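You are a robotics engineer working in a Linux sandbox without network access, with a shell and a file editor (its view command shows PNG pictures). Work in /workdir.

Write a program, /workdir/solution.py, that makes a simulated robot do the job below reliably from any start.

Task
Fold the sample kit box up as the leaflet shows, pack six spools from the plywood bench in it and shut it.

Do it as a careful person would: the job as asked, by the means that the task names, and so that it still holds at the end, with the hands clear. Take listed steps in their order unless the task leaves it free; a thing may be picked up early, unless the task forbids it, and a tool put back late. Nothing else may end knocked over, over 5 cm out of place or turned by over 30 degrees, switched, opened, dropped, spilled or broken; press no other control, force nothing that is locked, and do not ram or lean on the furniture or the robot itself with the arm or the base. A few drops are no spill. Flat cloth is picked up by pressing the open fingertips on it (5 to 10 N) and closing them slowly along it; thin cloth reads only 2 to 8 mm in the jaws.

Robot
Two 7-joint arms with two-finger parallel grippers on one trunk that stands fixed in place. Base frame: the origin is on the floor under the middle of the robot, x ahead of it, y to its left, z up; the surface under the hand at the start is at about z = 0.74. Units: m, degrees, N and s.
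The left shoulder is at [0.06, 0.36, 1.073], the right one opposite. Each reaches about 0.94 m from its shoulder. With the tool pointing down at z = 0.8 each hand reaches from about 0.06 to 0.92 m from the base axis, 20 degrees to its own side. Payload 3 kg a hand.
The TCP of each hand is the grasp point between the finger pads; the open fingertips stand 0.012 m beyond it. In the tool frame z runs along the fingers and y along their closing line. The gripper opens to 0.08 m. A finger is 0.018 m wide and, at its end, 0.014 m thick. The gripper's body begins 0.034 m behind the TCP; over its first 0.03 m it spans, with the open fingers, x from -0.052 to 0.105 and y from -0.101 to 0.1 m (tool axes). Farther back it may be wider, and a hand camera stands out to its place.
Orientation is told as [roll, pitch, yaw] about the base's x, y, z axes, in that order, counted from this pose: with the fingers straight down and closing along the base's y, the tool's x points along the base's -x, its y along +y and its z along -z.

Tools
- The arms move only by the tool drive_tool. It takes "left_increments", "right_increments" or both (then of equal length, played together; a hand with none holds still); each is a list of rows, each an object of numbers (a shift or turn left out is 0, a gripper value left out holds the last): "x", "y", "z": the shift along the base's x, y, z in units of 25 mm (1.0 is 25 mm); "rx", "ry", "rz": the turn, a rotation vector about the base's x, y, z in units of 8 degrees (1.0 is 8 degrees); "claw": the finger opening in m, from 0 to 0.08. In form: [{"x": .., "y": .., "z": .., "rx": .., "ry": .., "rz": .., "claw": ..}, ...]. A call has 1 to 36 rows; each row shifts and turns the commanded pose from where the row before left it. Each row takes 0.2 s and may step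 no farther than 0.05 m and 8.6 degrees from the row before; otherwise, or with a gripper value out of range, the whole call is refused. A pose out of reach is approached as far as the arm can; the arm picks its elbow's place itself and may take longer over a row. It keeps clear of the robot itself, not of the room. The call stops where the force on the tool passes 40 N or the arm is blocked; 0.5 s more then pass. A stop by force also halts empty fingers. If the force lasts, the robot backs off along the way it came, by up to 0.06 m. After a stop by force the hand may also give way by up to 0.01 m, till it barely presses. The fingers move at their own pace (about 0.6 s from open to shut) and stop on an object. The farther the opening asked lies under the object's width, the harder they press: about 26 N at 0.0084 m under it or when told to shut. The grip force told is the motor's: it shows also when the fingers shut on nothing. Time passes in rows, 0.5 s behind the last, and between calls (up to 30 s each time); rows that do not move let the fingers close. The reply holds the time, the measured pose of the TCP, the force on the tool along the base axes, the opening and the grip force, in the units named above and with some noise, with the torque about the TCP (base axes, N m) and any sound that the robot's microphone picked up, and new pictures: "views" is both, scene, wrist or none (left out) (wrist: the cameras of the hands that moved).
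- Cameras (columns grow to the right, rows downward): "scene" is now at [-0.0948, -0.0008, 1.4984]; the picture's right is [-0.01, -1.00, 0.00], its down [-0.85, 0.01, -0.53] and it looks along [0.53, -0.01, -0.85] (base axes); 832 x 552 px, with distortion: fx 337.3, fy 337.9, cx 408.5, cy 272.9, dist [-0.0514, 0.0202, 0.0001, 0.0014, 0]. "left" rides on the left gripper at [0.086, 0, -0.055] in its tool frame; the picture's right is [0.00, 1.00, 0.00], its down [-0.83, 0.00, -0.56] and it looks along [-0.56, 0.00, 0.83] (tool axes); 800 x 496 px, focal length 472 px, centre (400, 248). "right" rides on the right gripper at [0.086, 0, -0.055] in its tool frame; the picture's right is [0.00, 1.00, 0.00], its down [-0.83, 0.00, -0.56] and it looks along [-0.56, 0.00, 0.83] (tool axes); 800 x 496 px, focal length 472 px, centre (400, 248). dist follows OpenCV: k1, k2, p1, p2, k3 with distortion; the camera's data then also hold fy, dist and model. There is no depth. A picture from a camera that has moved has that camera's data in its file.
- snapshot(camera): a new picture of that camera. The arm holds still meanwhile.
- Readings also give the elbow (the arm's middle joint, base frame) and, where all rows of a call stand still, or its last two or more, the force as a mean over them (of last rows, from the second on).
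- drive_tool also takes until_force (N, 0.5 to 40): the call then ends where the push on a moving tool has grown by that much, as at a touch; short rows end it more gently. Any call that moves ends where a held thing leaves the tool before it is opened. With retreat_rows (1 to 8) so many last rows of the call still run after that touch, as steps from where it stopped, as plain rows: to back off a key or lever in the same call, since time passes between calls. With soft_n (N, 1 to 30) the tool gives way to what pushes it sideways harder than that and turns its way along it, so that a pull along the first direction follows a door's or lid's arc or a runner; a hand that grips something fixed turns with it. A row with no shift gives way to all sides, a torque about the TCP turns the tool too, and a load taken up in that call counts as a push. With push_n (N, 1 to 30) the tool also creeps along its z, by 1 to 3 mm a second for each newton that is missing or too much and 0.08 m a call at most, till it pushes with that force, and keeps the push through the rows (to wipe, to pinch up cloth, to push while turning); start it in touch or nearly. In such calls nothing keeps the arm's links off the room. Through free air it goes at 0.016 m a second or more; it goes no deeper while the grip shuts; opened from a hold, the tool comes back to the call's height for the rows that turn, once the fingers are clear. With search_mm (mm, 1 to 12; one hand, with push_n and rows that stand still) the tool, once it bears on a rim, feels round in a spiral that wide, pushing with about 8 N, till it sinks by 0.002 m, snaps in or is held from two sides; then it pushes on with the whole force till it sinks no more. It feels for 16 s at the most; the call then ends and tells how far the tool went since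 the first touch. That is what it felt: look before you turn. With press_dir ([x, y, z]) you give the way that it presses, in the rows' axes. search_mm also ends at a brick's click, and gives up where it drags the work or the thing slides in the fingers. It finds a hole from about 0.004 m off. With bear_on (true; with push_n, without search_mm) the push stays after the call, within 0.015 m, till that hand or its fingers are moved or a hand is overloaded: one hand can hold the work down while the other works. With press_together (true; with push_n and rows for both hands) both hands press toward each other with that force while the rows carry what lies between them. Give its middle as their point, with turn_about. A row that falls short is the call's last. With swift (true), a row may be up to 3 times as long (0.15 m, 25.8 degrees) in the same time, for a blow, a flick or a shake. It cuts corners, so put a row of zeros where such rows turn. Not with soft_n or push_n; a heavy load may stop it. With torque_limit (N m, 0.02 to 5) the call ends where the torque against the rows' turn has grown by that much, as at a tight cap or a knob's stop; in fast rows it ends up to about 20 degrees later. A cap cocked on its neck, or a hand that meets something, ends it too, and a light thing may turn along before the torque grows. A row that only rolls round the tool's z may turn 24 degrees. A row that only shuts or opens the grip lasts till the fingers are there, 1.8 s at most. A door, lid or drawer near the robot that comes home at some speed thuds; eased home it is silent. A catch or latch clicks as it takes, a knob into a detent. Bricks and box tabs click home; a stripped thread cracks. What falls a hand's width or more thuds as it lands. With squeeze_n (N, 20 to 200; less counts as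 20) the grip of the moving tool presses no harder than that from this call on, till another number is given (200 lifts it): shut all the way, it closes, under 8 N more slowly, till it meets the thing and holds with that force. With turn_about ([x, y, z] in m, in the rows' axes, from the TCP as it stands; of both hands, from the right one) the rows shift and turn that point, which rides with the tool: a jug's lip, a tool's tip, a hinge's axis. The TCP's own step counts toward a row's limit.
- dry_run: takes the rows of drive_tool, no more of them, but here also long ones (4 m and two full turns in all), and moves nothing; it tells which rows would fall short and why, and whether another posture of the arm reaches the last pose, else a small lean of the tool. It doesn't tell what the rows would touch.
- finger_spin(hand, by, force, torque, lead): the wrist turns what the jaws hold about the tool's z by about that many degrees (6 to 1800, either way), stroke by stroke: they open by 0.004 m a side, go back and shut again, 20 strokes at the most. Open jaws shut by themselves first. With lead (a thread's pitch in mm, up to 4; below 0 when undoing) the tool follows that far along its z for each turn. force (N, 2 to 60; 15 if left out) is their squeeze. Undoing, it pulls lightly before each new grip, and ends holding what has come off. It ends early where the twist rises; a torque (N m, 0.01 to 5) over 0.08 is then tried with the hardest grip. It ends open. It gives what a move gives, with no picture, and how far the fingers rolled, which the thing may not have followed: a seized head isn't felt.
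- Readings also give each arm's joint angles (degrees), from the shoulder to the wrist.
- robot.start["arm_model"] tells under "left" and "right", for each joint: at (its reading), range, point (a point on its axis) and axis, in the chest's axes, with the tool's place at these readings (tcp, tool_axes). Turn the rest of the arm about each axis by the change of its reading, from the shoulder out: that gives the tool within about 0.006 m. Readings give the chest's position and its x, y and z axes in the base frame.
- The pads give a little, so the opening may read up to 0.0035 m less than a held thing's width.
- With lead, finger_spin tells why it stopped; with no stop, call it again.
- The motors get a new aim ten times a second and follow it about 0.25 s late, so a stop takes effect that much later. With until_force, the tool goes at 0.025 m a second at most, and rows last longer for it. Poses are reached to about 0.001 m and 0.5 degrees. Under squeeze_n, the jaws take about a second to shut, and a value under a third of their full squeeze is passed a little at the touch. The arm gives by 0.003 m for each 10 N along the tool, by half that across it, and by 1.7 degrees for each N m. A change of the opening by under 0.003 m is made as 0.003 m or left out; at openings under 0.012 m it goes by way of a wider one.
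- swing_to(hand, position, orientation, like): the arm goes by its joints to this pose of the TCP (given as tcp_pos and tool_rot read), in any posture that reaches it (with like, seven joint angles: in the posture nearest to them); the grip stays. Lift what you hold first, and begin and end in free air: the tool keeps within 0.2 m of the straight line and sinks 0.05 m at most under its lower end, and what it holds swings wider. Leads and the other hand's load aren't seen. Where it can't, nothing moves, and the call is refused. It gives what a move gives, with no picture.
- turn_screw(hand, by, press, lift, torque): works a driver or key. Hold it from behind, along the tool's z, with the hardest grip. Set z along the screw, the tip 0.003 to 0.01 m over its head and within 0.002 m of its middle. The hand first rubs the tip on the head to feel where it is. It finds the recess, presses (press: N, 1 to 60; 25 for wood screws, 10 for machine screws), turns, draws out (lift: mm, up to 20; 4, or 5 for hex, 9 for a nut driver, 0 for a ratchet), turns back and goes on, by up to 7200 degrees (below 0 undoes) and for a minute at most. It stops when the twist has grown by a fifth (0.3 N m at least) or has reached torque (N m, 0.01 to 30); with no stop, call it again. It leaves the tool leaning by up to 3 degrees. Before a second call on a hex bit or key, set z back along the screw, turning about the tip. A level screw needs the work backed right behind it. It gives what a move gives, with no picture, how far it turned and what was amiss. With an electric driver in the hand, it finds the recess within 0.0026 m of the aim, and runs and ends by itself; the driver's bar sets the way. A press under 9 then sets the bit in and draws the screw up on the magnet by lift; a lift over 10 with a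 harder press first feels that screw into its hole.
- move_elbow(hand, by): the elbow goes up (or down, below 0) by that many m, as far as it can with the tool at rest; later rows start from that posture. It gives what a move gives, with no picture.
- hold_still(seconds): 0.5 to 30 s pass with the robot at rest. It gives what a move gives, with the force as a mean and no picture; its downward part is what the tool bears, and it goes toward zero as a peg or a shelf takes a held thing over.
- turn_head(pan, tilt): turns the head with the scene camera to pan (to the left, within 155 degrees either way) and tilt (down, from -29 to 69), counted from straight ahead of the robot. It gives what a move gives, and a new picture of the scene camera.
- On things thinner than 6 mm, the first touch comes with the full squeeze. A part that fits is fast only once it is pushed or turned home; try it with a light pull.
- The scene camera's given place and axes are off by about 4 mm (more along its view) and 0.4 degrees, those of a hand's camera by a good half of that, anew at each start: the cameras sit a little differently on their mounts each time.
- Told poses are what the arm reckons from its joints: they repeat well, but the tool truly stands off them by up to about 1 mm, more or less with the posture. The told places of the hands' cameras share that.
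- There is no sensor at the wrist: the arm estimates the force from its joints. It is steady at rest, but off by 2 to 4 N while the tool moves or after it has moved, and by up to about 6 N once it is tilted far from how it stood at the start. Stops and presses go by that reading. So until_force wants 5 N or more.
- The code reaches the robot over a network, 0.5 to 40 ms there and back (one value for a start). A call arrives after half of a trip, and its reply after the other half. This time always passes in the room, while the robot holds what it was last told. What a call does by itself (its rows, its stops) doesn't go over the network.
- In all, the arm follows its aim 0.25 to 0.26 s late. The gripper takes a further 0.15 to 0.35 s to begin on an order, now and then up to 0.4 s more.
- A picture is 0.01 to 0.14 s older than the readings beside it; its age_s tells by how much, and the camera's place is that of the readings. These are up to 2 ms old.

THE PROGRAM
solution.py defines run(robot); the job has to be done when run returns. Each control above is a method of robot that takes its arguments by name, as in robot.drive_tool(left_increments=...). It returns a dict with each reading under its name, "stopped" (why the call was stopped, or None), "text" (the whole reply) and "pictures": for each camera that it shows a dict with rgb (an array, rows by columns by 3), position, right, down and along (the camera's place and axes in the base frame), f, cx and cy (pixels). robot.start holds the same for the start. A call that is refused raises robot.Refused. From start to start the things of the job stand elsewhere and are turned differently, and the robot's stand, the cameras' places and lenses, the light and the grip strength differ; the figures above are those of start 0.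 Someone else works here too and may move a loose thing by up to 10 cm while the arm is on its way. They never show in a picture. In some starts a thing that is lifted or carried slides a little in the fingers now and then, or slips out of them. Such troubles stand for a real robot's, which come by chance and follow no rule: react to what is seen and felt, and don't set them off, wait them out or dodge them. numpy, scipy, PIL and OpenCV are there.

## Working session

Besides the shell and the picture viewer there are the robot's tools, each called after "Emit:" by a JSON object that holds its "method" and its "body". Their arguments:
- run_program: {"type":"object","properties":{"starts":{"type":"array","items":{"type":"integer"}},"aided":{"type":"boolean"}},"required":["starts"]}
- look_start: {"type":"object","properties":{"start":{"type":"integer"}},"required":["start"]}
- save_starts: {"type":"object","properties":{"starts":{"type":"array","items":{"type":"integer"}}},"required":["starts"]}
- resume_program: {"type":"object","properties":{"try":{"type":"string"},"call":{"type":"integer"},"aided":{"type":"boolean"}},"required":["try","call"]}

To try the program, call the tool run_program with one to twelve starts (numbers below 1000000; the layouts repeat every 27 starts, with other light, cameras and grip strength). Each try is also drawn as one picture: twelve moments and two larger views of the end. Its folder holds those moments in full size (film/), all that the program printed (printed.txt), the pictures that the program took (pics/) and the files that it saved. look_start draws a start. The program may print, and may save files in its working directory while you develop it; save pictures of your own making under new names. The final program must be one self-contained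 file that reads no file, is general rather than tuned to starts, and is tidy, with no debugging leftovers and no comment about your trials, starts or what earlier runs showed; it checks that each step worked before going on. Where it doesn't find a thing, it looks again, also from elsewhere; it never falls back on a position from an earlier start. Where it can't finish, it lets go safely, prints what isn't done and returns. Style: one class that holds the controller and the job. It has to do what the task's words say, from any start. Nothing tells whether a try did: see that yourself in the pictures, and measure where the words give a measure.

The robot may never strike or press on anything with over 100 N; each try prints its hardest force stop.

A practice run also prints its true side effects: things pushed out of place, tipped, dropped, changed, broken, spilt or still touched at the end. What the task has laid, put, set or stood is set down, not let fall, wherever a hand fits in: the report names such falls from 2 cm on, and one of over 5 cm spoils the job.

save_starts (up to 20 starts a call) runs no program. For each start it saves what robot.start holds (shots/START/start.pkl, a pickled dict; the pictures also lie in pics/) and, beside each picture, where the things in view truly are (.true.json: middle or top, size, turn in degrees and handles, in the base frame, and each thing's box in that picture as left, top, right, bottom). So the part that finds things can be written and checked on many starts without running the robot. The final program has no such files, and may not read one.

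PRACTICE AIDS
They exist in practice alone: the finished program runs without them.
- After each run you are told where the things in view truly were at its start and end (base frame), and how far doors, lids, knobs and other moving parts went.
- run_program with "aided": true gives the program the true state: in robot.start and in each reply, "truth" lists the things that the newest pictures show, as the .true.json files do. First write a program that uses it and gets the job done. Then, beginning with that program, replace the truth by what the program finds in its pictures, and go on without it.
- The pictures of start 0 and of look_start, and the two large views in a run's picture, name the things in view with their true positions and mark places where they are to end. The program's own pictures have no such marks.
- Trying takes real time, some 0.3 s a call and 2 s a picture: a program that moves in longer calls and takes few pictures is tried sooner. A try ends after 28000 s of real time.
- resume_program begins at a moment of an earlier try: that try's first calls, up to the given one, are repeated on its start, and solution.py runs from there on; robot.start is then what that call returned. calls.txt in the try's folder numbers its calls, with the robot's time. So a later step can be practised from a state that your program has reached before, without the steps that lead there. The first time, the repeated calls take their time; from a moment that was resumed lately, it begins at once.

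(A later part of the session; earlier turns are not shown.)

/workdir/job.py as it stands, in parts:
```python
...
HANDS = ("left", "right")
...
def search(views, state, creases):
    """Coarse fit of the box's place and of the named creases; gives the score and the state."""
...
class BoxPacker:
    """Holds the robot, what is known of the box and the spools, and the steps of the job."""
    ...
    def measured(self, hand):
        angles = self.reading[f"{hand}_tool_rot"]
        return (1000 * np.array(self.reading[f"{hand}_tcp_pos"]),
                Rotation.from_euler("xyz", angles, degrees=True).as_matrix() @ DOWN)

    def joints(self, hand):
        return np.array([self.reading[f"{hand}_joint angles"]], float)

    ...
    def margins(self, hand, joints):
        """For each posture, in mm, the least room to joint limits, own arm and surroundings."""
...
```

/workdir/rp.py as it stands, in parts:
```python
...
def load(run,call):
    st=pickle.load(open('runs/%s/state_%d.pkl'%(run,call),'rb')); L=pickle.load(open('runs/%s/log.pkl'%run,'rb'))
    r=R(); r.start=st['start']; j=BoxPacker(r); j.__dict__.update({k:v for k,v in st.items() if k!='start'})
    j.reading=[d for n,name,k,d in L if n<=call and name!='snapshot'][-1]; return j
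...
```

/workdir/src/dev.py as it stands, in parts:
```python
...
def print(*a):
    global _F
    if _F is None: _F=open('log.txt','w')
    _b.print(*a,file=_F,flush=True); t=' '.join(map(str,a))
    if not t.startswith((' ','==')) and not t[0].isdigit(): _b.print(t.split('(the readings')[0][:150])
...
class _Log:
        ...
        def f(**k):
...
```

```bash
cd /workdir; cat src/6_end.py
```

```text
    def shut_lid(self, hand):
        """Pushes the lid over with one finger while the other tucks the flap in behind the front.

        The other hand holds the box down by a corner, and then backs its back wall.
        """
        s, holder = SIGN[hand], OTHER[hand]

        def at(rear, claw, pitch):
            u, z = rear - unit(pitch) * claw / 2
            return Pose((u, -s * 20, z), turn(Y, -pitch) @ across(hand, 0), claw)

        def pushing(slope):
            if slope <= 90:
                rear = lid_point(slope, 0, 133, -HALF) - (0, np.interp(slope, (50, 70), (7, 14)))
            else:
                rear = lid_point(90, slope - 90, np.interp(slope, (90, 150), (119, 115)), -HALF)
            return at(rear, 70, np.interp(slope, (120, 157), (0, 4)))

        def tucking(slope, flap, along, u=0, z=0):
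            front = (lid_point(90, slope - 90, 133) + along * unit(slope + flap)
                     + HALF * unit(slope + flap - 90))
            below = (lid_point(90, slope - 90, 0, -HALF) - front) @ unit(slope - 90)
            pitch = np.degrees(np.arcsin(below / 48)) + slope - 180
            return at(front + 48 * unit(pitch) + (u, z), 48, pitch)

        def on_lid(z, claw=80, pitch=0):
            return at(np.array([-17, z]), claw, pitch)

        def backing(u, out=66, z=37):
            return Pose((u, -s * out, z), fork(holder, 62, -12), 0)

        corner = Pose((-76, -s * 86, 52.5), fork(holder, 58), 0)
        slope = np.clip(self.angle("back wall") + self.angle("lid"), 25, 80)
        start = shifted(pushing(slope), u=25)
        self.go({hand: [Pose((130, s * 110, 265), start.axes, 70), shifted(start, z=90)],
                 holder: [shifted(corner, z=50)]}, step=45)
        self.look_before_touching()
        self.go({hand: [start], holder: [shifted(corner, z=6), shifted(corner, step=2),
                                         shifted(corner, z=-7, step=2)]})
        self.go({hand: [pushing(angle) for angle in (*np.linspace(slope, 90, 7), *range(97, 154, 7),
                                                     157)]}, step=12)
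        self.go({holder: [shifted(corner, z=1)]}, step=3, hold=1, jolts=True)
        self.go({holder: [shifted(corner, v=-s * 54, z=21), backing(0, 160, 70),
                          backing(105, 140, 55), backing(105)]}, jolts=True)
        self.go({holder: [backing(87)]}, step=4)
        self.go({hand: [tucking(157, 55, 27), tucking(157, 55, 27), tucking(157, 65, 27),
                        tucking(157, 75, 27, 1)]}, step=3)
        self.go({hand: [tucking(157, 85, 26, 2), tucking(158, 95, 25, 3, -1),
                        tucking(159, 108, 24, 4, -2)],
                 holder: [backing(86), backing(85), backing(84)]}, step=3)
        tucked = tucking(168, 105, 19, 4, -2)
        self.go({hand: [tucking(162, 108, 23, 4, -2), tucking(165, 107, 21, 4, -2), tucked]},
                step=3)
        self.go({hand: [shifted(tucked, u=-8)], holder: [backing(87)]}, step=3)
        self.go({hand: [on_lid(59, 56, 9), on_lid(56, 64, 6), on_lid(53, 72, 3), on_lid(51)]},
                step=5)
        self.go({hand: [on_lid(42)]}, step=3)
        self.wait(8)
        self.go({holder: [backing(102), backing(105, 150, 70)]})
        self.go({hand: [on_lid(60)._replace(step=5), on_lid(110)]})

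    # ------------------------------------------------------------ the spools

    def obstacles(self, state, without):
        """Points on the box in this state and on the spools but one, in the box frame."""
        rim = SPOOL_RADIUS * np.c_[unit(np.arange(0, 360, 12)).T, np.zeros(30)]
        points = [edge_points(state, shrink) for shrink in (1, 0.8, 0.6, 0.4, 0.2)]
        points += [top + rim for top in self.spools if top is not without]
        return self.in_box(np.concatenate(points))

    def ways_to_move(self, top, goal):
        """Hands, and how to hold them to take a spool and to set it down, that leave them room."""
        eased = self.box.copy()  # a lid that stands steeper than usual gives way to the hand
        for crease, angle in OPEN_LID.items():
            eased[SLOT[crease]] = min(self.angle(crease), angle)
        taking, putting = self.obstacles(self.box, top), self.obstacles(eased, top)
        start = self.in_box(top)

        def roomy(points, spool, headings, lean, claw, enough, least):
            rooms = {heading: hand_room(Pose(spool - GRIP_DEPTH * Z, pitched(heading, lean), claw),
                                        points) for heading in headings}
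            wanted = np.clip(max(rooms.values()) - 1, least, enough)
            return [heading for heading in rooms if rooms[heading] >= wanted]

        ways = []
        for hand, lean in product(sorted(HANDS, key=lambda h: -SIGN[h] * start[1]), (0, 14, -14)):
            easy = -45 * SIGN[hand]
            takes = roomy(taking, start, range(-180, 180, 15), lean, 58, 4, 1)
            puts = roomy(putting, goal, (-135, -45, 45, 135), lean, 49, 0.5, -2) if takes else []
            for put in sorted(puts, key=lambda heading: abs(heading - easy))[:3]:
                take = min(takes, key=lambda heading: abs(heading - put) + abs(heading - easy) / 2)
                ways.append((hand, top, goal, take, put, lean))
        return ways

    def out_of_the_way(self, hand):
        s = SIGN[hand]
        return Pose(self.in_box(self.parks[hand] + 70 * s * Y - TIP * Z), upright(-45 * s))

    def move_spool(self, hand, top, goal, take, put, lean):
        """Takes a spool by its upper flange and sets it down with its top at goal (box frame)."""
        grip = Pose(self.in_box(top) - GRIP_DEPTH * Z, pitched(take, lean), 58)
        place = Pose(goal - GRIP_DEPTH * Z, pitched(put, lean))
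        aside = self.out_of_the_way(OTHER[hand])
        under_lid = [Pose((-23, goal[1], 125), place.axes)] if abs(goal[1]) < 94 else []
        if self.is_packed(top):
            self.go({hand: under_lid, OTHER[hand]: [aside]}, step=45)
        self.go({hand: [shifted(grip, z=90)], OTHER[hand]: [aside]}, step=45)
        offset = self.spool_offset(hand, top)
        self.require(norm(offset) < 10, "the spool is not where it was")
        grip = shifted(grip, *offset)
        self.go({hand: [shifted(grip, z=27)]})
        self.go({hand: [grip]}, step=5, until_force=8)
        self.require(self.here(hand).tip[2] < grip.tip[2] + 3, "a finger met something")
        self.go({hand: [grip._replace(claw=0)]})
        self.require(38 < self.opening(hand) < 47, "the spool is not in the grip")
        self.carrying = True
        landed = self.carry(hand, grip._replace(claw=None), place)
        self.carrying = False
        rest = self.here(hand)._replace(claw=49)
        away = [shifted(rest, z=30, step=10), shifted(rest, z=95)] + (under_lid if landed else [])
        self.go({hand: [shifted(rest, z=0.5)] * 3 + away})
        self.require(landed, "the spool could not be brought to its place")

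    def spool_offset(self, hand, top):
        """How far from top the hand's camera sees a spool, in the box frame; 15 mm if none."""
        if self.script is not None:
            return np.zeros(3)
        seen = spools_in(self.photograph([hand])[0], top, (60, 60), 1, self.carrying)
        return min([place - top for _, place in seen] + [15 * X], key=norm) @ turn(Z, self.box[3])

    def carry(self, hand, grip, place):
        """Brings the held spool to its place, round the lid, or else back; tells which it did."""
        height = CARRY_HEIGHT + SPOOL_HEIGHT - GRIP_DEPTH
        u, v, _ = grip.tip
        way = [Pose((u, v, height), grip.axes)]
        over = [Pose((*place.tip[:2], height), place.axes)]
        if abs(place.tip[1]) < 94 < abs(v):
            side = np.sign(v)
            if u > 40:
                way += [Pose((u, side * max(abs(v), 205), height), grip.axes),
                        Pose((40, side * 205, height), grip.axes)]
            way.append(Pose((-23, side * 135, height), place.axes))
            over.insert(0, Pose((-23, place.tip[1], height), place.axes))
        try:
            self.go({hand: way}, step=25)
            tcp, axes = self.measured(hand)
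            slid = norm(self.spool_offset(hand, tcp + TIP * axes[:, 2] + GRIP_DEPTH * Z))
            over = [shifted(pose, z=max(slid - 2, 0)) for pose in way[-1:] + over]
            self.go({hand: over}, step=25)
            if self.lower_spool(hand, place):
                return True
            self.go({hand: over[::-1]}, step=25)
        except Stopped as trouble:
            print(f"While carrying a spool: {trouble}")
        self.require(self.opening(hand) > 38, "the spool has slipped out of the grip")
        gone = norm(self.here(hand).tip[:2] - (u, v)) + 3
        back = [pose for pose in way[::-1] if norm(np.subtract(pose.tip[:2], (u, v))) < gone]
        self.go({hand: back}, step=25)
        self.lower_spool(hand, grip)
        return False

    def lower_spool(self, hand, place):
        """Lowers the spool until it bears on something; tells whether that is as low as meant."""
        self.require(self.opening(hand) > 38, "the spool has slipped out of the grip")
        self.go({hand: [shifted(place, z=-2)]}, step=5, until_force=6)
        return self.here(hand).tip[2] < place.tip[2] + 17

    def free_edge(self, hand):
        """The u at which the fingers have most room beside this side, and the spools in the way."""
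        def in_way(u):
            return [top for top in self.spools
                    if norm(np.maximum(abs(self.in_box(top)[:2] - (u, 158 * SIGN[hand]))
                                       - (11, 21), 0)) < SPOOL_RADIUS + 4]

        best = min((0, 12, -12, 24, -24, 36, -36), key=lambda u: len(in_way(u)))
        return best, in_way(best)

    def move_aside(self, top):
        """Stands a spool on a free spot of the bench a little farther from the box."""
        u, v, z = self.in_box(top)
        others = [self.in_box(other) for other in self.spools if other is not top]
        spots = [np.array([u + ahead, np.sign(v) * out, z])
                 for out in range(220, 301, 20) for ahead in range(-80, 81, 20)
                 if -60 < (turn(Z, self.box[3]) @ (u + ahead, np.sign(v) * out, 0))[0] < 180]
        self.require(spots, "there is no free spot for a spool")
        goal = max(spots, key=lambda spot: min([75] + [norm(spot - other) for other in others])
                   - 0.1 * norm(spot - (u, v, z)))
        self.perform(self.move_spool, self.ways_to_move(top, goal))

    def is_settled(self, top):
        return norm(np.subtract(PLACES, self.in_box(top)[:2])).min() < 6

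    def pack_one(self, attempt):
        """Brings the spool that is nearest to a free place there; a stray one in the box first."""
        def is_free(place, top):
            return all(norm(self.in_box(other)[:2] - place) > 43
                       for other in self.spools if other is not top)

        loose = [top for top in self.spools if not self.is_settled(top)]
        pairs = sorted(((top, np.array([*place, SPOOL_HEIGHT + 2 * HALF]))
                        for top, place in product(loose, PLACES) if is_free(place, top)),
                       key=lambda pair: (not self.is_packed(pair[0]),
                                         norm(self.in_box(pair[0]) - pair[1]) - abs(pair[1][1])))
        ways = (self.ways_to_move(*pair) for pair in pairs)
        choices = list(islice(filter(None, ways), 1 + attempt))
        if choices:
            self.fetched = choices[-1][0][1]
            self.perform(self.move_spool, choices[-1])
            return
        self.require(attempt, "no spool was seen that a hand has room to take")
        _, v, _ = self.in_box(loose[0] if loose else self.fetched)
        by = -np.sign(v) * (np.clip(170 - abs(v), 20, 110) if loose else 70)
        self.perform(self.shift_box, [(hand, by) for hand in HANDS])

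    def shift_box(self, hand, by):
        """Slides the box sideways by its front wall, to uncover a spool that is under the lid."""
        wall = Pose((-68.3, 0, 32), across(hand, 10), 24)
        aside = self.out_of_the_way(OTHER[hand])
        self.go({hand: [shifted(wall, z=60)], OTHER[hand]: [aside]}, step=45)
        self.look_before_touching()
        self.go({hand: [shifted(wall, z=20)]})
        self.go({hand: [wall]}, step=5, until_force=8)
        self.go({hand: [wall._replace(claw=0)]})
        self.require(6 < self.opening(hand) < 13, "the front wall is not in the grip")
        moved = shifted(wall, v=by)
        self.go({hand: [moved._replace(claw=0, step=5)] + [moved] * 4 + [shifted(moved, z=60)]})
        if self.script is None:
            self.box[:3] += turn(Z, self.box[3]) @ (0, by, 0)

    # ------------------------------------------------------------ the order of the job

    def see_to(self, name, done, work, hoped, tries=4):
        """Works at a step until the pictures show it done. hoped guesses the angles it leaves."""
        self.shunned = {hand: [] for hand in HANDS}
        for attempt in range(tries):
            if done():
                return
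            try:
                work(attempt)
            except (Stopped, self.robot.Refused) as trouble:
                print(f"{name}: {trouble}")
                self.back_off()
            self.look_around(hoped)
        if not done():
            raise Failed(name)

    def face_box(self, outward, hoped):
        """Turns both hands' cameras toward the box from the parks, or from beside them."""
        self.go({hand: [Pose(self.in_box(self.parks[hand] + outward * SIGN[hand] * Y - TIP * Z),
                             across(hand, 8), 80)] for hand in HANDS}, step=45)
        self.look(hoped)

    def look_around(self, hoped):
        """Looks at the box and the spools, from other places too if they are not all seen."""
        for outward in (0, 70, -50):
            try:
                self.perform(self.face_box, [(outward, hoped)])
                self.find_spools()
                if len(self.spools) == 6 or self.angle("lid") > 30:
                    break
            except (Stopped, self.robot.Refused) as trouble:
                print(f"While looking: {trouble}")
        self.set_parks()

    def past(self, angle, *creases):
        return all(self.angle(crease) >= angle for crease in creases)

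    def hands_by_heading(self):
        """Both hands, the one toward which the box's front is turned first."""
        return sorted(HANDS, key=lambda hand: SIGN[hand] * self.box[3])

    def see_to_side(self, hand):
        side, ears = f"{hand} side", [f"{hand} back ear", f"{hand} front ear"]

        def work(attempt):
            u, in_way = self.free_edge(hand)
            if in_way:
                self.move_aside(in_way[0])
            else:
                self.perform(self.fold_side, [(hand, u, attempt)])

        self.see_to(f"clearing the {side}", lambda: not self.free_edge(hand)[1], work, {})
        self.see_to(f"folding the {side}", lambda: self.past(82, side), work,
                    {side: 87, **dict.fromkeys(ears, -13)})

    def see_to_ears(self, hand):
        ears = {end: f"{hand} {end} ear" for end in ("back", "front")}

        def work(attempt):
            ends = [end for end in ears if not self.past(78, ears[end])]
            self.perform(self.fold_ears, [(hand, ends, hold_at, lean, attempt)
                                          for hold_at in ("lid", "front") for lean in (0, 10, 15)])

        self.see_to(f"folding the {hand} ears", lambda: self.past(78, *ears.values()), work,
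                    dict.fromkeys(ears.values(), 86))

    def see_to_front(self):
        def work(attempt):
            self.perform(self.roll_front, [(hand, attempt) for hand in self.hands_by_heading()])

        self.see_to("rolling the front in", lambda: self.clicks >= 2 and self.past(80, FRONT[0]),
                    work, dict.fromkeys(FRONT, 90))

    def see_to_lid(self):
        """Raises the back wall, then folds a wing, the flap and the other wing."""
        first, second = self.hands_by_heading()

        def raised():
            return self.past(32, "back wall")

        def raise_back(_):
            self.perform(self.raise_back, [(second,), (first,)])

        def fold(part, enough, hoped, step, variants):
            self.see_to(f"folding the lid's {part}", lambda: self.past(enough, part),
                        lambda n: self.perform(step, variants(n)) if raised() else raise_back(n),
                        {**OPEN_LID, part: hoped})

        self.see_to("raising the back wall", raised, raise_back, OPEN_LID)
        fold(f"{first} wing", 80, 88, self.fold_wing, lambda n: product([first], SLANTS, [n]))
        fold("flap", 48, 60, self.fold_flap, lambda _: [(first, second)])
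        fold(f"{second} wing", 80, 88, self.fold_wing, lambda n: product([second], SLANTS, [n]))

    def see_to_spools(self):
        for count in range(1, len(PLACES) + 1):
            self.see_to(f"packing spool {count}",
                        lambda: sum(map(self.is_settled, self.spools)) >= count,
                        self.pack_one, OPEN_LID, tries=8)

    def see_to_shutting(self):
        def work(_):
            self.perform(self.shut_lid, [(hand,) for hand in self.hands_by_heading()])

        self.see_to("shutting the lid", lambda: self.angle("back wall") + self.angle("lid") > 174,
                    work, {"back wall": 88, "lid": 94, "flap": 85})

    def run(self):
        """The whole job, in the leaflet's order."""
        try:
            self.find_blank()
            self.find_spools()
            for hand in HANDS:
                self.see_to_side(hand)
            for hand in HANDS:
                self.see_to_ears(hand)
            self.see_to_front()
            self.see_to_lid()
            self.see_to_spools()
            self.see_to_shutting()
            print("The box is folded, packed and shut.")
        except (Failed, Stopped, self.robot.Refused) as trouble:
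            self.back_off()
            print(f"Not done: {trouble}, and all that follows it.")


def run(robot):
    BoxPacker(robot).run()
```

```bash
cd /workdir; sh lg.sh 067_start239 "== folding the lid's left wing" 60 200; ls runs/067_start239 runs/067_start239/pics | head -40; cat lg.sh; cat tt.py
```

```text
== folding the lid's left wing (call 197, t360)
 fold_wing['left', 20, 0] merits[-61, -41, -27]
206 t380 L[197.6 170.9 110.4] F[1 0 0] o30.0 R[-30.1 -11.5 86.2] F[1 -1 0] o70.0 
 fit@209 ok 340/401 [458.8 59.8 740.9 -20.7]
210 t382 L[200. 172. 100.9] F[1 -1 -2] o30.0 R[-27.9 -10.9 82.3] F[1 0 0] o70.0 STOP row 2 (left hand): at 40 N 
folding the lid's left wing: row 2 (left hand): at 40 N 
211 t386 L[182.2 215.4 117.8] F[-1 0 -2] o40.3 
212 t390 R[-35.8 -11.2 134.3] F[1 -1 -1] o79.9 
213 t392 L[-73.1 227. 245.6] F[-2 0 -4] o40.3 R[100.5 -229.7 238.4] F[1 -1 1] o79.9 
220 t404 L[-77.6 237.5 238.1] F[0 0 -1] o79.9 R[99. -229.2 238. ] F[0 -1 0] o79.9 
 fit@223 ok***** 815/960 [461.3 59.6 740.9 -20.8] BW=43(?)[39/50] LID=0(?)[14/18] lw=-0(?)[84/96]
 fold_wing['left', 20, 1] merits[-62, -41, -28]
230 t422 L[197.1 171. 110.2] F[-2 1 0] o29.7 R[-29.5 -12.3 86.5] F[0 -1 -1] o70.0 
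 fit@233 ok 312/347 [459.2 59.7 740.9 -20.9]
234 t424 L[199.1 171.4 99.1] F[0 0 -1] o29.7 R[-29.1 -11.1 80.5] F[0 0 -1] o70.0 STOP row 2 (left hand): at 40 N 
folding the lid's left wing: row 2 (left hand): at 40 N 
235 t427 L[181. 215.7 116.3] F[1 -2 -3] o39.6 
236 t431 R[-36.1 -11.9 132.5] F[1 0 -2] o79.9 
237 t433 L[-74.8 225.9 246.3] F[0 -1 -2] o39.6 R[101.6 -230.3 238.2] F[0 0 -1] o79.9 
244 t445 L[-79.3 237.3 238. ] F[0 0 -1] o79.5 R[99.7 -229.2 238.5] F[1 -1 0] o79.9 
 fit@247 ok***** 816/955 [461. 59.8 740.9 -20.8] BW=43(?)[37/50] LID=0(?)[14/18] lw=-0(?)[83/96]
 fold_wing['left', 20, 2] merits[-61, -41, -27]
254 t462 L[197.7 170.4 110.3] F[-1 -1 -1] o30.4 R[-30. -12. 86.6] F[0 -1 0] o70.0 
 fit@257 ok 307/334 [459.3 59.6 740.9 -20.9]
258 t466 L[197.6 170.4 60.7] F[0 -2 -2] o30.4 R[-29.2 -11.4 4. ] F[-2 -7 21] o69.6 
259 t471 L[94.3 109.6 96.4] F[1 0 -3] o30.0 (r F[-2 -6 20]) 
260 t476 L[64.9 74.9 97.4] F[0 8 -1] o16.8 (r F[0 -4 18]) 
261 t478 L[65.9 74. 97. ] F[-1 1 -1] o4.6 STOP row 4 (left hand): the held thing left the tool; the commanded pose is now the measured one
262 t480 R[-29.6 -11.1 3.9] F[-2 -5 23] o70.0 
263 t481 L[65. 73.6 96.8] F[0 6 1] o6.6 (r F[-2 -5 23]) 
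264 t485 wait (r F[-2 -6 23]) 
265 t490 L[133. 71.3 119.2] F[-2 -1 -2] o79.9 (r F[-2 -4 22]) 
266 t493 L[132.3 163.4 158.8] F[-1 -1 -2] o79.9 (r F[-1 -4 21]) 
267 t494 R[-28.7 -10.8 6. ] F[0 0 -1] o70.0 
268 t495 R[-28.5 -11.3 89.4] F[1 0 -1] o70.0 
269 t497 L[-79.7 224.9 248.8] F[0 -1 -3] o79.9 R[100.4 -229.5 236.7] F[1 0 -1] o70.0 
275 t507 L[-79.7 238. 237.9] F[0 -1 -1] o79.9 R[99.7 -229.6 238.1] F[1 -1 0] o79.9 
 fit@278 ok***** 898/1065 [453.6 60.8 740.9 -19.2] BW=46(?)[39/50] LID=2(?)[40/44] lw=97(?)[120/146]
== folding the lid's flap (call 278, t507)
 fold_flap['left', 'right'] merits[25]
281 t520 L[-30.6 12.1 86. ] F[0 1 -1] o70.0 R[145.2 -160.1 136.8] F[-2 -4 4] o79.9 
 fit@284 ok 549/658 [453.2 61.2 740.9 -19.1]
285 t524 L[-29.9 12. 3.6] F[-4 1 19] o70.0 R[144.7 -160.1 107.9] F[-1 -5 3] o79.9 
286 t528 (l F[-2 2 18]) R[78.2 -85. 151.7] F[0 -6 2] o2.6 
287 t529 L[-29.4 12.2 7. ] F[0 -2 -1] o70.0 
288 t531 L[-29.6 12.2 70.2] F[-1 1 -2] o70.0 
289 t535 L[104.1 -63.5 250.5] F[0 -1 -1] o0.0 
290 t536 L[104. -63.3 205.6] F[0 -1 1] o0.0 
291 t540 L[80. -63.8 184.1] F[3 -2 3] o39.3 
292 t541 L[76.9 -63. 176.6] F[2 -2 6] o41.6 
293 t546 wait 
294 t548 L[56.4 -63.9 247.3] F[-2 0 -2] o79.9 
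295 t554 L[-29.3 11.9 3.5] F[-4 3 18] o70.0 
296 t558 (l F[-3 3 18]) R[133.4 -87.9 120.5] F[-3 -4 4] o79.9 
297 t561 (l F[-2 0 17]) R[132.8 -164.8 159.6] F[-1 -3 2] o79.9 
298 t562 L[-27.8 12.3 6.7] F[-1 1 -1] o70.3 
299 t563 L[-28.6 12.5 89.6] F[0 1 -2] o70.3 
300 t565 L[-63.7 242. 237.9] F[-1 0 -1] o70.3 R[97.2 -218.8 249.2] F[-1 -4 3] o79.9 
302 t570 swing_to R[97.9 -229.3 238.2] F[1 0 0] o79.9 miss8 
303 t572 L[-65.7 241.1 238. ] F[2 -1 0] o79.9 R[98.4 -230.6 238.2] F[0 0 0] o79.9 
runs/067_start239:
calls.txt
film
film.png
log.pkl
log.txt
pics
printed.txt
solution.py
state_110.pkl
state_137.pkl
state_177.pkl
state_197.pkl
state_23.pkl
state_278.pkl
state_306.pkl
state_332.pkl
state_351.pkl
state_370.pkl
state_392.pkl
state_414.pkl
state_436.pkl
state_459.pkl
state_486.pkl
state_55.pkl
state_83.pkl

runs/067_start239/pics:
000_left.json
000_left.png
000_right.json
000_right.png
000_scene.json
000_scene.png
001_scene.json
001_scene.png
002_left.json
002_left.png
003_right.json
003_right.png
# sh lg.sh RUN from-pattern lines
f=runs/$1/log.txt; [ -f $f ] || f=runs/$1/printed.txt
sed -e 's/(the readings.*//; s/stopped in //; s/the force on the tool passed its limit//; s/\[ */[/g; s/  */ /g' $f | awk -v p="$2" -v n="${3:-40}" 'index($0,p)&&!on{on=1} on&&n-->0' | cut -c1-${4:-190}
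import pickle,sys
# python3 tt.py RUN call0 call1 : true crease angles per call (changes only)
run,a,b=sys.argv[1],int(sys.argv[2]),int(sys.argv[3])
L=pickle.load(open('/workdir/runs/%s/log.pkl'%run,'rb'))
ab=lambda n:{'lid':'LID','lid flap':'FLAP','wall top':'TOP','inner wall':'IN','front wall':'FW','back wall':'BW'}.get(n,''.join(w[0] for w in n.replace('lid ','').split()))
last={}
for n,name,k,d in L:
    if not a<=n<=b: continue
    T=d.get('truth') or []
    if isinstance(T,dict): T=T.get('things',[])
    D={ab(x['name'][15:]):x['now'] for x in T if x['name'].startswith('sample kit box ') and x.get('now') is not None}
    for x in T:
        if x['name']=='sample kit box': D.update(x=x['centre'][0]*1000,y=x['centre'][1]*1000,yaw=x['yaw']+90,tilt=x['tilt'])
    ch={k:v for k,v in D.items() if k not in last or abs(v-last[k])>=(1 if k in('x','y','yaw') else 1.5)}
    last.update(ch)
    if ch: print(n,' '.join('%s=%.0f'%kv for kv in ch.items()))
```

```bash
cd /workdir; cat runs/067_start239/printed.txt | tail -20; sed -n 208,213p runs/067_start239/calls.txt | cut -c1-300; ls runs/067_start239/pics | wc -l; grep -n snapshot runs/067_start239/calls.txt | awk -F: '{print NR-1+1, $2}' | sed -n 60,110p | cut -c1-100
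```

```text
folding the lid's left wing: stopped in row 2 (left hand): the force on the tool passed its limit at 40 N 
folding the lid's left wing: stopped in row 2 (left hand): the force on the tool passed its limit at 40 N 
The box is folded, packed and shut.
end call 486 t904 cpu89
208 380.5 s snapshot
209 380.6 s snapshot
210 381.7 s drive_tool
211 385.5 s drive_tool
212 389.9 s drive_tool
213 392.0 s drive_tool
252
60 209 380.6 s snapshot
61 221 403.6 s snapshot
62 222 403.7 s snapshot
63 223 403.8 s snapshot
64 231 422.3 s snapshot
65 232 422.4 s snapshot
66 233 422.4 s snapshot
67 245 445.0 s snapshot
68 246 445.1 s snapshot
69 247 445.2 s snapshot
70 255 462.1 s snapshot
71 256 462.2 s snapshot
72 257 462.3 s snapshot
73 276 507.4 s snapshot
74 277 507.5 s snapshot
75 278 507.6 s snapshot
76 282 519.7 s snapshot
77 283 519.8 s snapshot
78 284 519.9 s snapshot
79 304 571.8 s snapshot
80 305 571.9 s snapshot
81 306 572.0 s snapshot
82 313 587.0 s snapshot
83 314 587.1 s snapshot
84 315 587.2 s snapshot
85 330 627.8 s snapshot
86 331 627.9 s snapshot
87 332 628.0 s snapshot
88 336 637.6 s snapshot
89 341 644.0 s snapshot
90 349 658.5 s snapshot
91 350 658.6 s snapshot
92 351 658.7 s snapshot
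93 355 668.9 s snapshot
94 360 676.3 s snapshot
95 368 692.6 s snapshot
96 369 692.7 s snapshot
97 370 692.8 s snapshot
98 377 707.4 s snapshot
99 382 714.4 s snapshot
100 390 729.0 s snapshot
101 391 729.1 s snapshot
102 392 729.2 s snapshot
103 396 741.2 s snapshot
104 401 749.1 s snapshot
105 412 768.4 s snapshot
106 413 768.5 s snapshot
107 414 768.6 s snapshot
108 421 784.6 s snapshot
109 426 791.6 s snapshot
110 434 806.9 s snapshot
```

```bash
cd /workdir; cat src/3_arm.py; cat src/dev.py
```

```text
# ---------------------------------------------------------------- the arms

def make_arm(start, hand):
    """The arm's joints, in the base frame, at the readings that its model is told for."""
    model, chest = start["arm_model"][hand], np.array(start["chest axes"])
    origin = np.array(start["chest position"])
    axes = np.array(model["axis"]) @ chest
    limits = np.array(model["range"])
    limits[3, 0] = 30  # the elbow is straight a little below this
    return {"at": np.array(model["at"]), "limits": limits, "sign": SIGN[hand],
            "points": 1000 * (origin + np.array(model["point"]) @ chest),
            "axes": axes / norm(axes)[:, None],
            "tcp": 1000 * (origin + np.array(model["tcp"]) @ chest),
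            "tool": (np.array(model["tool_axes"]) @ chest).T}


def forward(arm, joints):
    """The TCP, the tool's axes, and the joints' points and axes for a stack of postures."""
    turns = turn(arm["axes"], joints - arm["at"])
    shifts = arm["points"][..., None] - turns @ arm["points"][..., None]
    for i in range(1, 7):
        shifts[:, i] = shifts[:, i - 1] + turns[:, i - 1] @ shifts[:, i]
        turns[:, i] = turns[:, i - 1] @ turns[:, i]
    return (turns[:, 6] @ arm["tcp"] + shifts[:, 6, :, 0], turns[:, 6] @ arm["tool"],
            (turns @ arm["points"][..., None] + shifts)[..., 0],
            (turns @ arm["axes"][..., None])[..., 0])


def follow(arm, joints, tcp, axes, rounds=2):
    """The postures after reaching a pose by the least joint motion, as the arm itself does."""
    for _ in range(rounds):
        now, tool, points, ways = forward(arm, joints)
        jacobian = np.concatenate([np.cross(ways, now[:, None] - points) / 1000, ways], 2)
        error = np.c_[(tcp - now) / 1000, 0.5 * np.cross(tool, axes, axisa=-2, axisb=-2).sum(1)]
        square = jacobian.transpose(0, 2, 1) @ jacobian + 1e-4 * np.eye(6)
        change = np.degrees(jacobian @ np.linalg.solve(square, error[..., None]))[..., 0]
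        joints = joints + change / np.maximum(1, norm(change) / 40)[:, None]
    return joints


def postures_for(arm, tcp, axes, count=160):
    """A spread of postures that reach this pose."""
    scatter = np.random.default_rng(0).uniform(-1, 1, (count, 7))
    seeds = (0, 0, 0, 130, 0, 60, -45) + scatter * (130, 70, 130, 30, 90, 40, 160)
    joints = follow(arm, seeds, tcp, axes, 20)
    middle, half = arm["limits"].mean(1), np.ptp(arm["limits"], axis=1) / 2
    joints = (joints - middle + 180) % 360 - 180 + middle
    now, tool = forward(arm, joints)[:2]
    good = (norm(now - tcp) < 1) & (abs(tool - axes).max((1, 2)) < 0.01)
    return joints[good & (abs(joints - middle) < half).all(1)]


# The links as capsules: mount, two shoulder parts, upper arm, elbow, two forearm parts, three
# wrist parts, the hand and its camera.
RADII = np.array([65, 60, 60, 60, 60, 58, 36, 50, 48, 46, 32, 20])


def capsules(arm, joints):
    """The two ends of each link's capsule, for a stack of postures."""
    tcp, tool, points, ways = forward(arm, joints)
    shoulder, elbow, wrist = points[:, 1], points[:, 3], points[:, 4]
    x, y, z = tool.transpose(2, 0, 1)

    def along(axis, way):
        return axis * np.sign((axis * way).sum(1))[:, None]

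    upper, fore = along(ways[:, 2], elbow - shoulder), along(ways[:, 4], wrist - elbow)
    bulge = -arm["sign"] * ways[:, 5]
    flange = tcp - z * ((tcp - wrist) * z).sum(1)[:, None]
    return np.array([
        (shoulder - 300 * Z, shoulder - 150 * Z), (shoulder - 150 * Z, shoulder),
        (shoulder - 65 * ways[:, 1], shoulder + 65 * ways[:, 1]),
        (shoulder + 50 * upper, shoulder + 250 * upper),
        (elbow - 60 * ways[:, 3], elbow + 60 * ways[:, 3]),
        (wrist - 330 * fore, wrist - 210 * fore),
        (wrist - 200 * fore + 60 * bulge, wrist + 90 * bulge),
        (wrist + 60 * bulge, wrist + 70 * bulge), (wrist + 20 * bulge, wrist - 20 * bulge),
        (flange - 45 * z, flange + 90 * z), (tcp - 72 * z - 72 * y, tcp - 72 * z + 72 * y),
        (tcp - 62 * z - 35 * x, tcp - 60 * z + 88 * x)]).transpose(2, 0, 1, 3)


def gaps(first, second, first_links, second_links):
    """The distances between the chosen capsules of two stacks, each against each."""
    a, b = first[..., first_links, None, :, :], second[..., None, second_links, :, :]
    da, db = a[..., 1, :] - a[..., 0, :], b[..., 1, :] - b[..., 0, :]
    apart = a[..., 0, :] - b[..., 0, :]
    aa, bb, ab, ar, br = (np.einsum("...i,...i", p, q) for p, q in
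                          ((da, da), (db, db), (da, db), (da, apart), (db, apart)))
    s = np.clip((ab * br - ar * bb) / (aa * bb - ab * ab + 1e-6), 0, 1)
    t = np.clip((ab * s + br) / bb, 0, 1)
    s = np.clip((ab * t - ar) / aa, 0, 1)
    distances = norm(apart + da * s[..., None] - db * t[..., None])
    return distances - RADII[first_links, None] - RADII[second_links]


def hand_room(pose, points):
    """How far the hand in this pose stays from the points; its body is given 6 mm more."""
    local = (points - pose.tip) @ pose.axes
    local = np.c_[local[:, 0], abs(local[:, 1]), -local[:, 2]]
    jaw = pose.claw / 2
    parts = np.array([
        [(-9, jaw, 0), (9, jaw + 14, 17)], [(-10, jaw, 17), (10, jaw + 17, 23)],
        [(-10, jaw, 23), (10, jaw + 21, 29)], [(-11, jaw, 29), (11, jaw + 26, 46)],
        [(-37, 0, 42), (37, 107, 300)], [(-58, 0, 49), (111, 26, 300)]])
    outside = np.maximum(parts[:, None, 0] - local, local - parts[:, None, 1])
    return (norm(np.maximum(outside, 0)) + np.minimum(outside.max(2), 0)).min()


# ---------------------------------------------------------------- ways to hold a hand

def upright(heading, lean=0, axis=X):
    """Fingers down, turned about z, then leant about an axis of the box frame."""
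    return turn(axis, lean) @ turn(Z, heading) @ DOWN


def pitched(heading, lean):
    """Fingers down, leant about their closing line to raise the camera, then turned about z."""
    return turn(Z, heading) @ upright(0, lean, Y)


def across(hand, lean=10):
    """Fingers down and closing along u, the camera on the hand's own side, leaning outward."""
    return upright(-90 * SIGN[hand], -lean * SIGN[hand])


def fork(hand, tilt=85, heading=0):
    """Fingers pointing inward from the hand's own side and closing along u, the camera on top."""
    return turn(Z, heading * SIGN[hand]) @ upright(90 * SIGN[hand], -tilt * SIGN[hand])


def front_point(wall, top, inner, along, off=HALF):
    """u and z of a point on the outer face of the inner wall, for the three creases' angles."""
    point = np.array([-71.5, HALF])
    for length, angle in ((43.2, wall), (6.5, wall + top), (along, wall + top + inner)):
        point = point + length * unit(180 - angle)
    return point + off * unit(270 - angle)


def lid_point(wall, lid, along, off=0):
    """u and z of a point along the lid and off its inner side, for the two creases' angles."""
    return (np.array([71.5, HALF]) + 43.2 * unit(wall) + along * unit(wall + lid)
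            + off * unit(wall + lid + 90))


def behind_lid(hand, wall, out, claw=0):
    """The fork with both fingers behind the lid's wing, for this angle of the back wall."""
    u, z = lid_point(wall, np.interp(wall, (30, 90), (5, 8)), np.interp(wall, (30, 90), (78, 52)),
                     -HALF)
    axes = fork(hand, np.interp(wall, (40, 70), (72, 85)), np.interp(wall, (40, 80), (22, 0)))
    corner = (u, SIGN[hand] * out, z - np.interp(wall, (70, 90), (9, 0)))
    return Pose(corner - SIGN[hand] * (FINGER + claw / 2) * axes[:, 1], axes, claw)


def astride_lid(hand, slope, out, claw=80):
    """The open fork with its rear finger behind the lid and the other clear of a folded wing."""
    roll = np.interp(slope, (50, 78), (22, 0))
    u, z = (lid_point(slope, 0, 108, -HALF) + claw / 2 * unit(180 - roll)
            - np.interp(slope, (70, 86), (9, 0)) * unit(90 - roll))
    return Pose((u, SIGN[hand] * out, z), turn(Y, roll) @ fork(hand), claw)


def shifted(pose, u=0, v=0, z=0, **changes):
    return pose._replace(tip=np.add(pose.tip, (u, v, z)), **changes)


def pressing(pose, depth):
    """The way down to a pose at which the fingers touch, and on by a depth that sets the force."""
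    return [shifted(pose, z=62), shifted(pose, z=7, step=20), shifted(pose, step=1.5),
            shifted(pose, z=-depth, step=2)]




# ================================================================ DEV ONLY
import pickle as _pk, os as _os, time as _time
np.set_printoptions(suppress=True, linewidth=220, precision=1)
cv2.setNumThreads(1)
import builtins as _b
_F=None
def print(*a):
    global _F
    if _F is None: _F=open('log.txt','w')
    _b.print(*a,file=_F,flush=True); t=' '.join(map(str,a))
    if not t.startswith((' ','==')) and not t[0].isdigit(): _b.print(t.split('(the readings')[0][:150])
def _ab(n): return {'lid':'LID','flap':'FLAP','wall top':'TOP','inner wall':'IN','front wall':'FW','back wall':'BW','floor':'hd'}.get(n,''.join(w[0] for w in n.split()))
class _Log:
    def __init__(s, r, n0=0):
        s._r=r; s.start=dict(r.start); s.Refused=r.Refused; s.n=n0; s.job=None; s.truth={}; s.spools=[]; s.t=r.start.get('t',0); s.L=[]
    def __getattr__(s, name):
        def f(**k):
            s.n+=1
            try: d=getattr(s._r,name)(**k)
            except s.Refused as e:
                print('   REFUSED',name,str(e)[:200]); raise
            s.t=d.get('t',s.t); j=s.job
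            s.L.append((s.n,name,k,{a:b for a,b in d.items() if a!='pictures'}))
            if name=='snapshot':
                T=d.get('truth') or []
                if isinstance(T,dict): T=T.get('things',[])
                if k['camera']=='scene': s.truth={}; s.spools=[x for x in T if x['name']=='spool']
                s.truth.update({x['name']:x for x in T})
                return d
            out='%3d t%.0f %s'%(s.n,s.t,{'drive_tool':'','hold_still':'wait'}.get(name,name)); old=j.reading; j.reading=d
            for h in HANDS:
                F=j.force(h)
                if h+'_increments' in k or k.get('hand')==h:
                    p,R=j.measured(h); out+=' %s%s F%s o%.1f'%(h[0].upper(),j.in_box(p+TIP*R[:,2]),np.round(F).astype(int),j.opening(h))
                elif norm(F)>7: out+=' (%s F%s)'%(h[0],np.round(F).astype(int))
            if name=='swing_to': out+=' miss%.0f'%abs(j.joints(k['hand'])-k['like']).max()
            extra=[l for l in d['text'].split('\n') if l and not l.startswith(('t:','left_','right_','chest','head','left joints','right joints','stops so far','stopped in'))]
            j.reading=old
            if name=='swing_to' and not d['stopped'] and abs(np.array(d[k['hand']+'_joint angles'])-k['like']).max()<6 and not extra: return d
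            print(out,*extra,'STOP '+str(d['stopped']) if d['stopped'] else '')
            return d
        return f
class Dev(BoxPacker):
    KEEP=('aims','mounts','box','spools','parks','leaflet','clicks','rack','fetched')
    until=None
    def __init__(s, robot, run=None, call=0, hoped=None):
        r=_Log(robot,call); r.job=s
        if run:
            k=max(k for k in [int(f[6:-4]) for f in _os.listdir('/workdir/runs/'+run) if f.startswith('state_')] if k<=call)
            st=_pk.load(open('/workdir/runs/%s/state_%d.pkl'%(run,k),'rb')); r.start={**st['start'],**r.start}
        BoxPacker.__init__(s,r); s.resumed=bool(run)
        if run: s.__dict__.update({a:v for a,v in st.items() if a!='start' and (a!='aims' or k==call)})
        s.hoped=hoped
    def save(s):
        _pk.dump({**{k:getattr(s,k) for k in s.KEEP},'start':{k:v for k,v in s.robot.start.items() if k!='pictures'}},open('state_%d.pkl'%s.robot.n,'wb'))
        _pk.dump(s.robot.L,open('log.pkl','wb'))
    def find_blank(s):
        if not s.resumed: BoxPacker.find_blank(s)
        elif s.hoped: s.look_around(s.hoped)
        else: s.views=s.photograph()
    def see_to(s,name,done,*a,**k):
        if not done():
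            if s.until and s.until in name: s.save(); raise Failed('dev stop before '+name)
            print('== %s (call %d, t%.0f)'%(name,s.robot.n,s.robot.t)); s.save()
        BoxPacker.see_to(s,name,done,*a,**k)
    def plan(s,paths):
        m,p=BoxPacker.plan(s,paths); s.merits.append(int(m)); return m,p
    def perform(s,step,variants):
        s.merits=[]; real=step
        def logged(*a):
            if s.script is None and (real.__name__!='face_box' or s.merits[0]<12): print('  %s%s merits%s'%(real.__name__,[x if not isinstance(x,np.ndarray) else x.round().tolist() for x in a],s.merits))
            return real(*a)
        BoxPacker.perform(s,logged,variants)
    def fit_box(s,views,guesses,creases=(),calibrate=False):
        global refine
        keep=refine; got=[]
        def spy(*a): got.append(keep(*a)); return got[-1]
        refine=spy
        try: ok=BoxPacker.fit_box(s,views,guesses,creases,calibrate)
        finally: refine=keep
        n_=len(got); got=[max(got,key=lambda f:(2*f[3]-f[2]).sum())]
        T=s.robot.truth; b=T.get('sample kit box'); e,m=got[0][2:]
        out='  fit@%d %s %d/%d %s'%(s.robot.n,('ok' if ok else 'BAD')+'*'*(n_-1),m.sum(),e.sum(),got[0][0][:4])
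        if b: out+=' err%s t%s'%(got[0][0][[0,1,3]]-(b['centre'][0]*1000,b['centre'][1]*1000,b['yaw']+90),b['tilt'])
        for i,n in enumerate(NAMES[1:],1):
            x=T.get('sample kit box '+n.replace('wing','lid wing').replace('flap','lid flap')); v=got[0][0][3+i] if n in creases else s.box[3+i]
            if n in creases or (x and abs(x['now']-v)>4): out+=' %s%s=%.0f(%s)'%('' if n in creases else '!',_ab(n),v,'%.0f'%x['now'] if x else '?')+('[%d/%d]'%(m[i],e[i]) if n in creases else '')
        print(out); return ok
    def find_spools(s):
        BoxPacker.find_spools(s); T=s.robot.spools
        if T:
            P=np.array([x['centre'][:2] for x in T])*1000; err=[norm(P-x[:2]).min() for x in s.spools]
            if len(s.spools)!=6 or max(err)>3 or any(x['tilt']>3 for x in T): print('  spools %d err%s true %d tilts %s'%(len(s.spools),np.array(err),len(T),[x['tilt'] for x in T]))
        elif len(s.spools)!=6: print('  spools %d'%len(s.spools))
    def run(s):
        try: BoxPacker.run(s)
        finally: s.save(); print('end call %d t%.0f cpu%.0f'%(s.robot.n,s.robot.t,_time.process_time()))
```

```bash
cd /workdir; cat > tmp/m1.py <<'EOF'
import sys,pickle,numpy as np
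sys.path.insert(0,'/workdir')
import job
from job import *
np.set_printoptions(suppress=True,precision=1,linewidth=200)
run=sys.argv[1]; k=int(sys.argv[2])
st=pickle.load(open(f'runs/{run}/state_{k}.pkl','rb'))
L=pickle.load(open(f'runs/{run}/log.pkl','rb'))
class R: pass
r=R(); r.start=st['start']
j=BoxPacker(r); j.__dict__.update({a:v for a,v in st.items() if a!='start'})
print('box',j.box[:4],'leaflet',j.leaflet,'rack',j.rack)
for c in map(int,sys.argv[3:]):
    d=[x for x in L if x[0]==c][0][3]
    j.reading=d
    for h in HANDS:
        m,links=j.margins(h,j.joints(h))
        print(c,h,j.joints(h)[0],'margins',m[:,0],'tcp',j.measured(h)[0])
        if h=='left': print(links[0,3:].reshape(-1,6))
    print(d['text'][:900] if d.get('stopped') else '')
EOF
python3 tmp/m1.py 067_start239 197 206 210 258 259; python3 - <<'EOF'
from PIL import Image
import glob
fs=sorted(glob.glob('/workdir/runs/067_start239/pics/*.png'))
print([f[-14:] for f in fs[58:70]])
EOF
```

```text
box [461.1  59.8 740.9 -20.7] leaflet 744.515190968042 rack [299.5 639.7]
206 left [ 39.5  59.5 -48.3  96.6 111.3 101.2  42.7] margins [115.5 357.4  90.7 -10.7 428.1 182.4] tcp [706.2 161.1 855. ]
[[  93.2  332.6 1098.4  226.2  223.  1199.9]
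 [ 322.9  171.4 1147.4  338.6  261.9 1224.6]
 [ 427.6  198.  1188.3  506.1  248.6 1113. ]
 [ 557.1  241.1 1145.2  710.2  319.7 1038.9]
 [ 687.9  325.5 1019.7  695.3  323.6 1026.1]
 [ 658.3  333.3  994.   628.6  341.1  968.3]
 [ 701.5  401.3  933.4  704.   272.9  891.6]
 [ 776.9  231.7  877.3  632.9  228.6  877.9]
 [ 704.7  231.5  841.2  706.   191.5  957.6]]
206 right [-59.3 -61.8 108.7 122.1  67.9  52.6  31.7] margins [108.6 269.2 153.6 314.5 606.9 450.4] tcp [427.1  60.4 838.9]

210 left [ 39.   60.4 -47.6  96.1 111.6 100.8  42. ] margins [112.8 358.6  80.9 -13.9 427.6 182.3] tcp [706.5 161.3 845.5]
[[  93.8  332.6 1097.7  228.9  223.2 1196.5]
 [ 324.8  171.9 1142.1  341.7  262.4 1219.2]
 [ 430.   198.2 1181.7  507.7  248.6 1105.5]
 [ 559.1  241.3 1137.2  711.   319.6 1029.1]
 [ 688.6  325.4 1010.1  696.1  323.4 1016.5]
 [ 658.7  333.1  984.7  628.7  340.8  959.3]
 [ 701.1  401.4  923.9  703.8  273.1  881.8]
 [ 776.8  232.   867.6  632.8  228.8  867.8]
 [ 704.7  231.8  831.3  705.7  191.5  947.6]]
210 right [-59.5 -61.8 109.3 122.2  68.3  52.1  31.5] margins [108.6 268.8 149.4 314.  607.6 450.8] tcp [427.1  60.1 835. ]
t: 381.7
left_tcp_pos: [0.7065, 0.1613, 0.8455]
left_tool_rot: [0.3, 71.9, 91.5]
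left_wrist_force: [0.9, -0.9, -2.1]
left_torque: [-0.26, 0.26, -0.04]
left_opening: 0.03
left_grasp_force: 0.1
left_joint angles: [39.0, 60.4, -47.6, 96.1, 111.6, 100.8, 42.0]
left_elbow: [0.3329, 0.217, 1.1809]
right_tcp_pos: [0.4271, 0.0601, 0.835]
right_tool_rot: [0.2, -9.2, -20.9]
right_wrist_force: [0.5, -0.7, -0.3]
right_torque: [-0.12, -0.03, -0.15]
right_opening: 0.07
right_grasp_force: 0.1
right_joint angles: [-59.5, -61.8, 109.3, 122.2, 68.3, 52.1, 31.5]
right_elbow: [-0.021, -0.0691, 1.1979]
left joints allow a turn about the tool's z of: [50.0, -70.0]
right joints allow a turn about the tool's z of: [90.0, -280.0]
chest position: [0.0, 0.0003, 1.0731]
chest axes: [[1.0, 0.0, -0.0001], [0.0, 1.0, -0.0001], [0.0001, 0.0001, 1.0]]
head pan, tilt: [-2.1, 66.5]
stops so far: 2, the hardest at 40 N
sto
258 left [ 37.7  64.9 -45.7  93.8 113.9 100.4  40. ] margins [ 99.3 363.1  40.2 -25.9 428.9 183.6] tcp [704.4 159.9 805.3]
[[  95.8  332.3 1094.2  239.1  221.6 1179. ]
 [ 330.6  172.5 1115.9  353.1  261.1 1193.7]
 [ 438.2  196.1 1150.7  512.9  246.6 1071.6]
 [ 565.4  239.8 1101.6  713.1  318.5  988.1]
 [ 690.   324.   969.8  697.7  322.2  975.9]
 [ 659.2  331.3  945.4  628.4  338.6  920.9]
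 [ 698.8  400.   883.2  701.8  271.8  841.1]
 [ 774.8  230.7  827.1  630.8  227.4  827. ]
 [ 702.8  230.5  790.7  703.6  190.2  906.9]]
258 right [-87.7 -44.2 142.8 122.4  41.6  24.6  45.9] margins [ 60.6 292.5  71.3 288.6 575.2 466.4] tcp [426.2  60.  756.8]

259 left [ 38.4  61.7 -44.8  99.6  99.3 122.7  27.2] margins [108.9 356.3  47.5  61.3 428.7 208.7] tcp [590.7 139.6 838.4]
[[  94.5  332.7 1096.7  232.5  223.3 1191.5]
 [ 325.2  169.7 1134.   346.6  261.3 1208.4]
 [ 432.8  199.  1163.7  502.   250.5 1080.2]
 [ 556.7  233.7 1100.8  696.4  309.1  975.5]
 [ 672.   319.6  961.8  680.1  316.1  966.4]
 [ 639.3  333.7  943.4  606.7  347.8  925.1]
 [ 679.2  375.   860.6  631.7  249.2  848.4]
 [ 683.3  181.8  844.6  548.5  232.7  844.1]
 [ 613.6  200.9  808.6  608.6  188.8  930.9]]
259 right [-87.7 -44.2 142.8 122.3  41.6  24.6  45.9] margins [ 60.6 292.8  71.7 288.6 575.2 465.5] tcp [426.4  60.3 756.8]

['s/226_left.png', '/227_right.png', '/238_scene.png', 's/239_left.png', '/240_right.png', '/253_scene.png', 's/254_left.png', '/255_right.png', '/263_scene.png', 's/264_left.png', '/265_right.png', '/278_scene.png']
```

```bash
cd /workdir; for d in runs/06[0-7]_*; do f=$d/log.txt; [ -f $f ] || continue; python3 - "$f" <<'EOF'
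import sys,re
for l in open(sys.argv[1]):
    m=re.search(r'^  (\w+)(\[.*\]) merits\[(.*)\]',l)
    if m:
        M=[int(x) for x in m.group(3).split(',')]
        if max(M)<-8: 
            s=int(sys.argv[1].split('start')[1].split('/')[0])
            print(sys.argv[1][5:-8],'L%d'%(s%27),m.group(1),m.group(2)[:30],M[:6])
EOF
done; echo; grep -h "stopped\|Not done" runs/06[0-7]_*/printed.txt | sed 's/(the readings.*//; s/row [0-9]*//; s/[0-9]* N//' | sort | uniq -c | sort -rn; grep -l "wing: stopped" runs/06[0-7]_*/printed.txt
```

```text
060_start19 L19 fold_wing ['left', 20, 0] [-41, -18, -9]
060_start23 L23 fold_wing ['left', 20, 0] [-49, -28, -17]
060_start24 L24 fold_wing ['right', 20, 0] [-62, -44, -28]
061_start110 L2 fold_wing ['right', 20, 0] [-39, -15, -9]
061_start113 L5 fold_wing ['right', 20, 0] [-54, -33, -20]
067_start239 L23 fold_wing ['left', 20, 0] [-61, -41, -27]
067_start239 L23 fold_wing ['left', 20, 1] [-62, -41, -28]
067_start239 L23 fold_wing ['left', 20, 2] [-61, -41, -27]
067_start302 L5 fold_wing ['right', 20, 0] [-59, -38, -25]

     13 While carrying a spool: stopped in  (left hand): the held thing left the tool; the commanded pose is now the measured one
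      8 While carrying a spool: stopped in  (right hand): the held thing left the tool; the commanded pose is now the measured one
      4 folding the lid's left wing: stopped in  (left hand): the force on the tool passed its limit at  
      2 shutting the lid: stopped in  (right hand): the force on the tool passed its limit at  
      1 stopped in  (right hand): the force on the tool passed its limit at  
      1 rolling the front in: stopped in  (right hand): the force on the tool passed its limit at  
      1 folding the right side: stopped in  (right hand): the force on the tool passed its limit at  
      1 folding the lid's left wing: stopped in  (right hand): the force on the tool passed its limit at  
      1 folding the flap: stopped in  (left hand): the force on the tool passed its limit at  
      1 Not done: dev stop before folding the lid's flap, and all that follows it.
runs/066_start239/printed.txt
runs/066_start302/printed.txt
runs/067_start239/printed.txt
```

View /workdir/runs/067_start239/pics/207_scene.png

```text
The path /workdir/runs/067_start239/pics/207_scene.png does not exist. Please provide a valid path.
```

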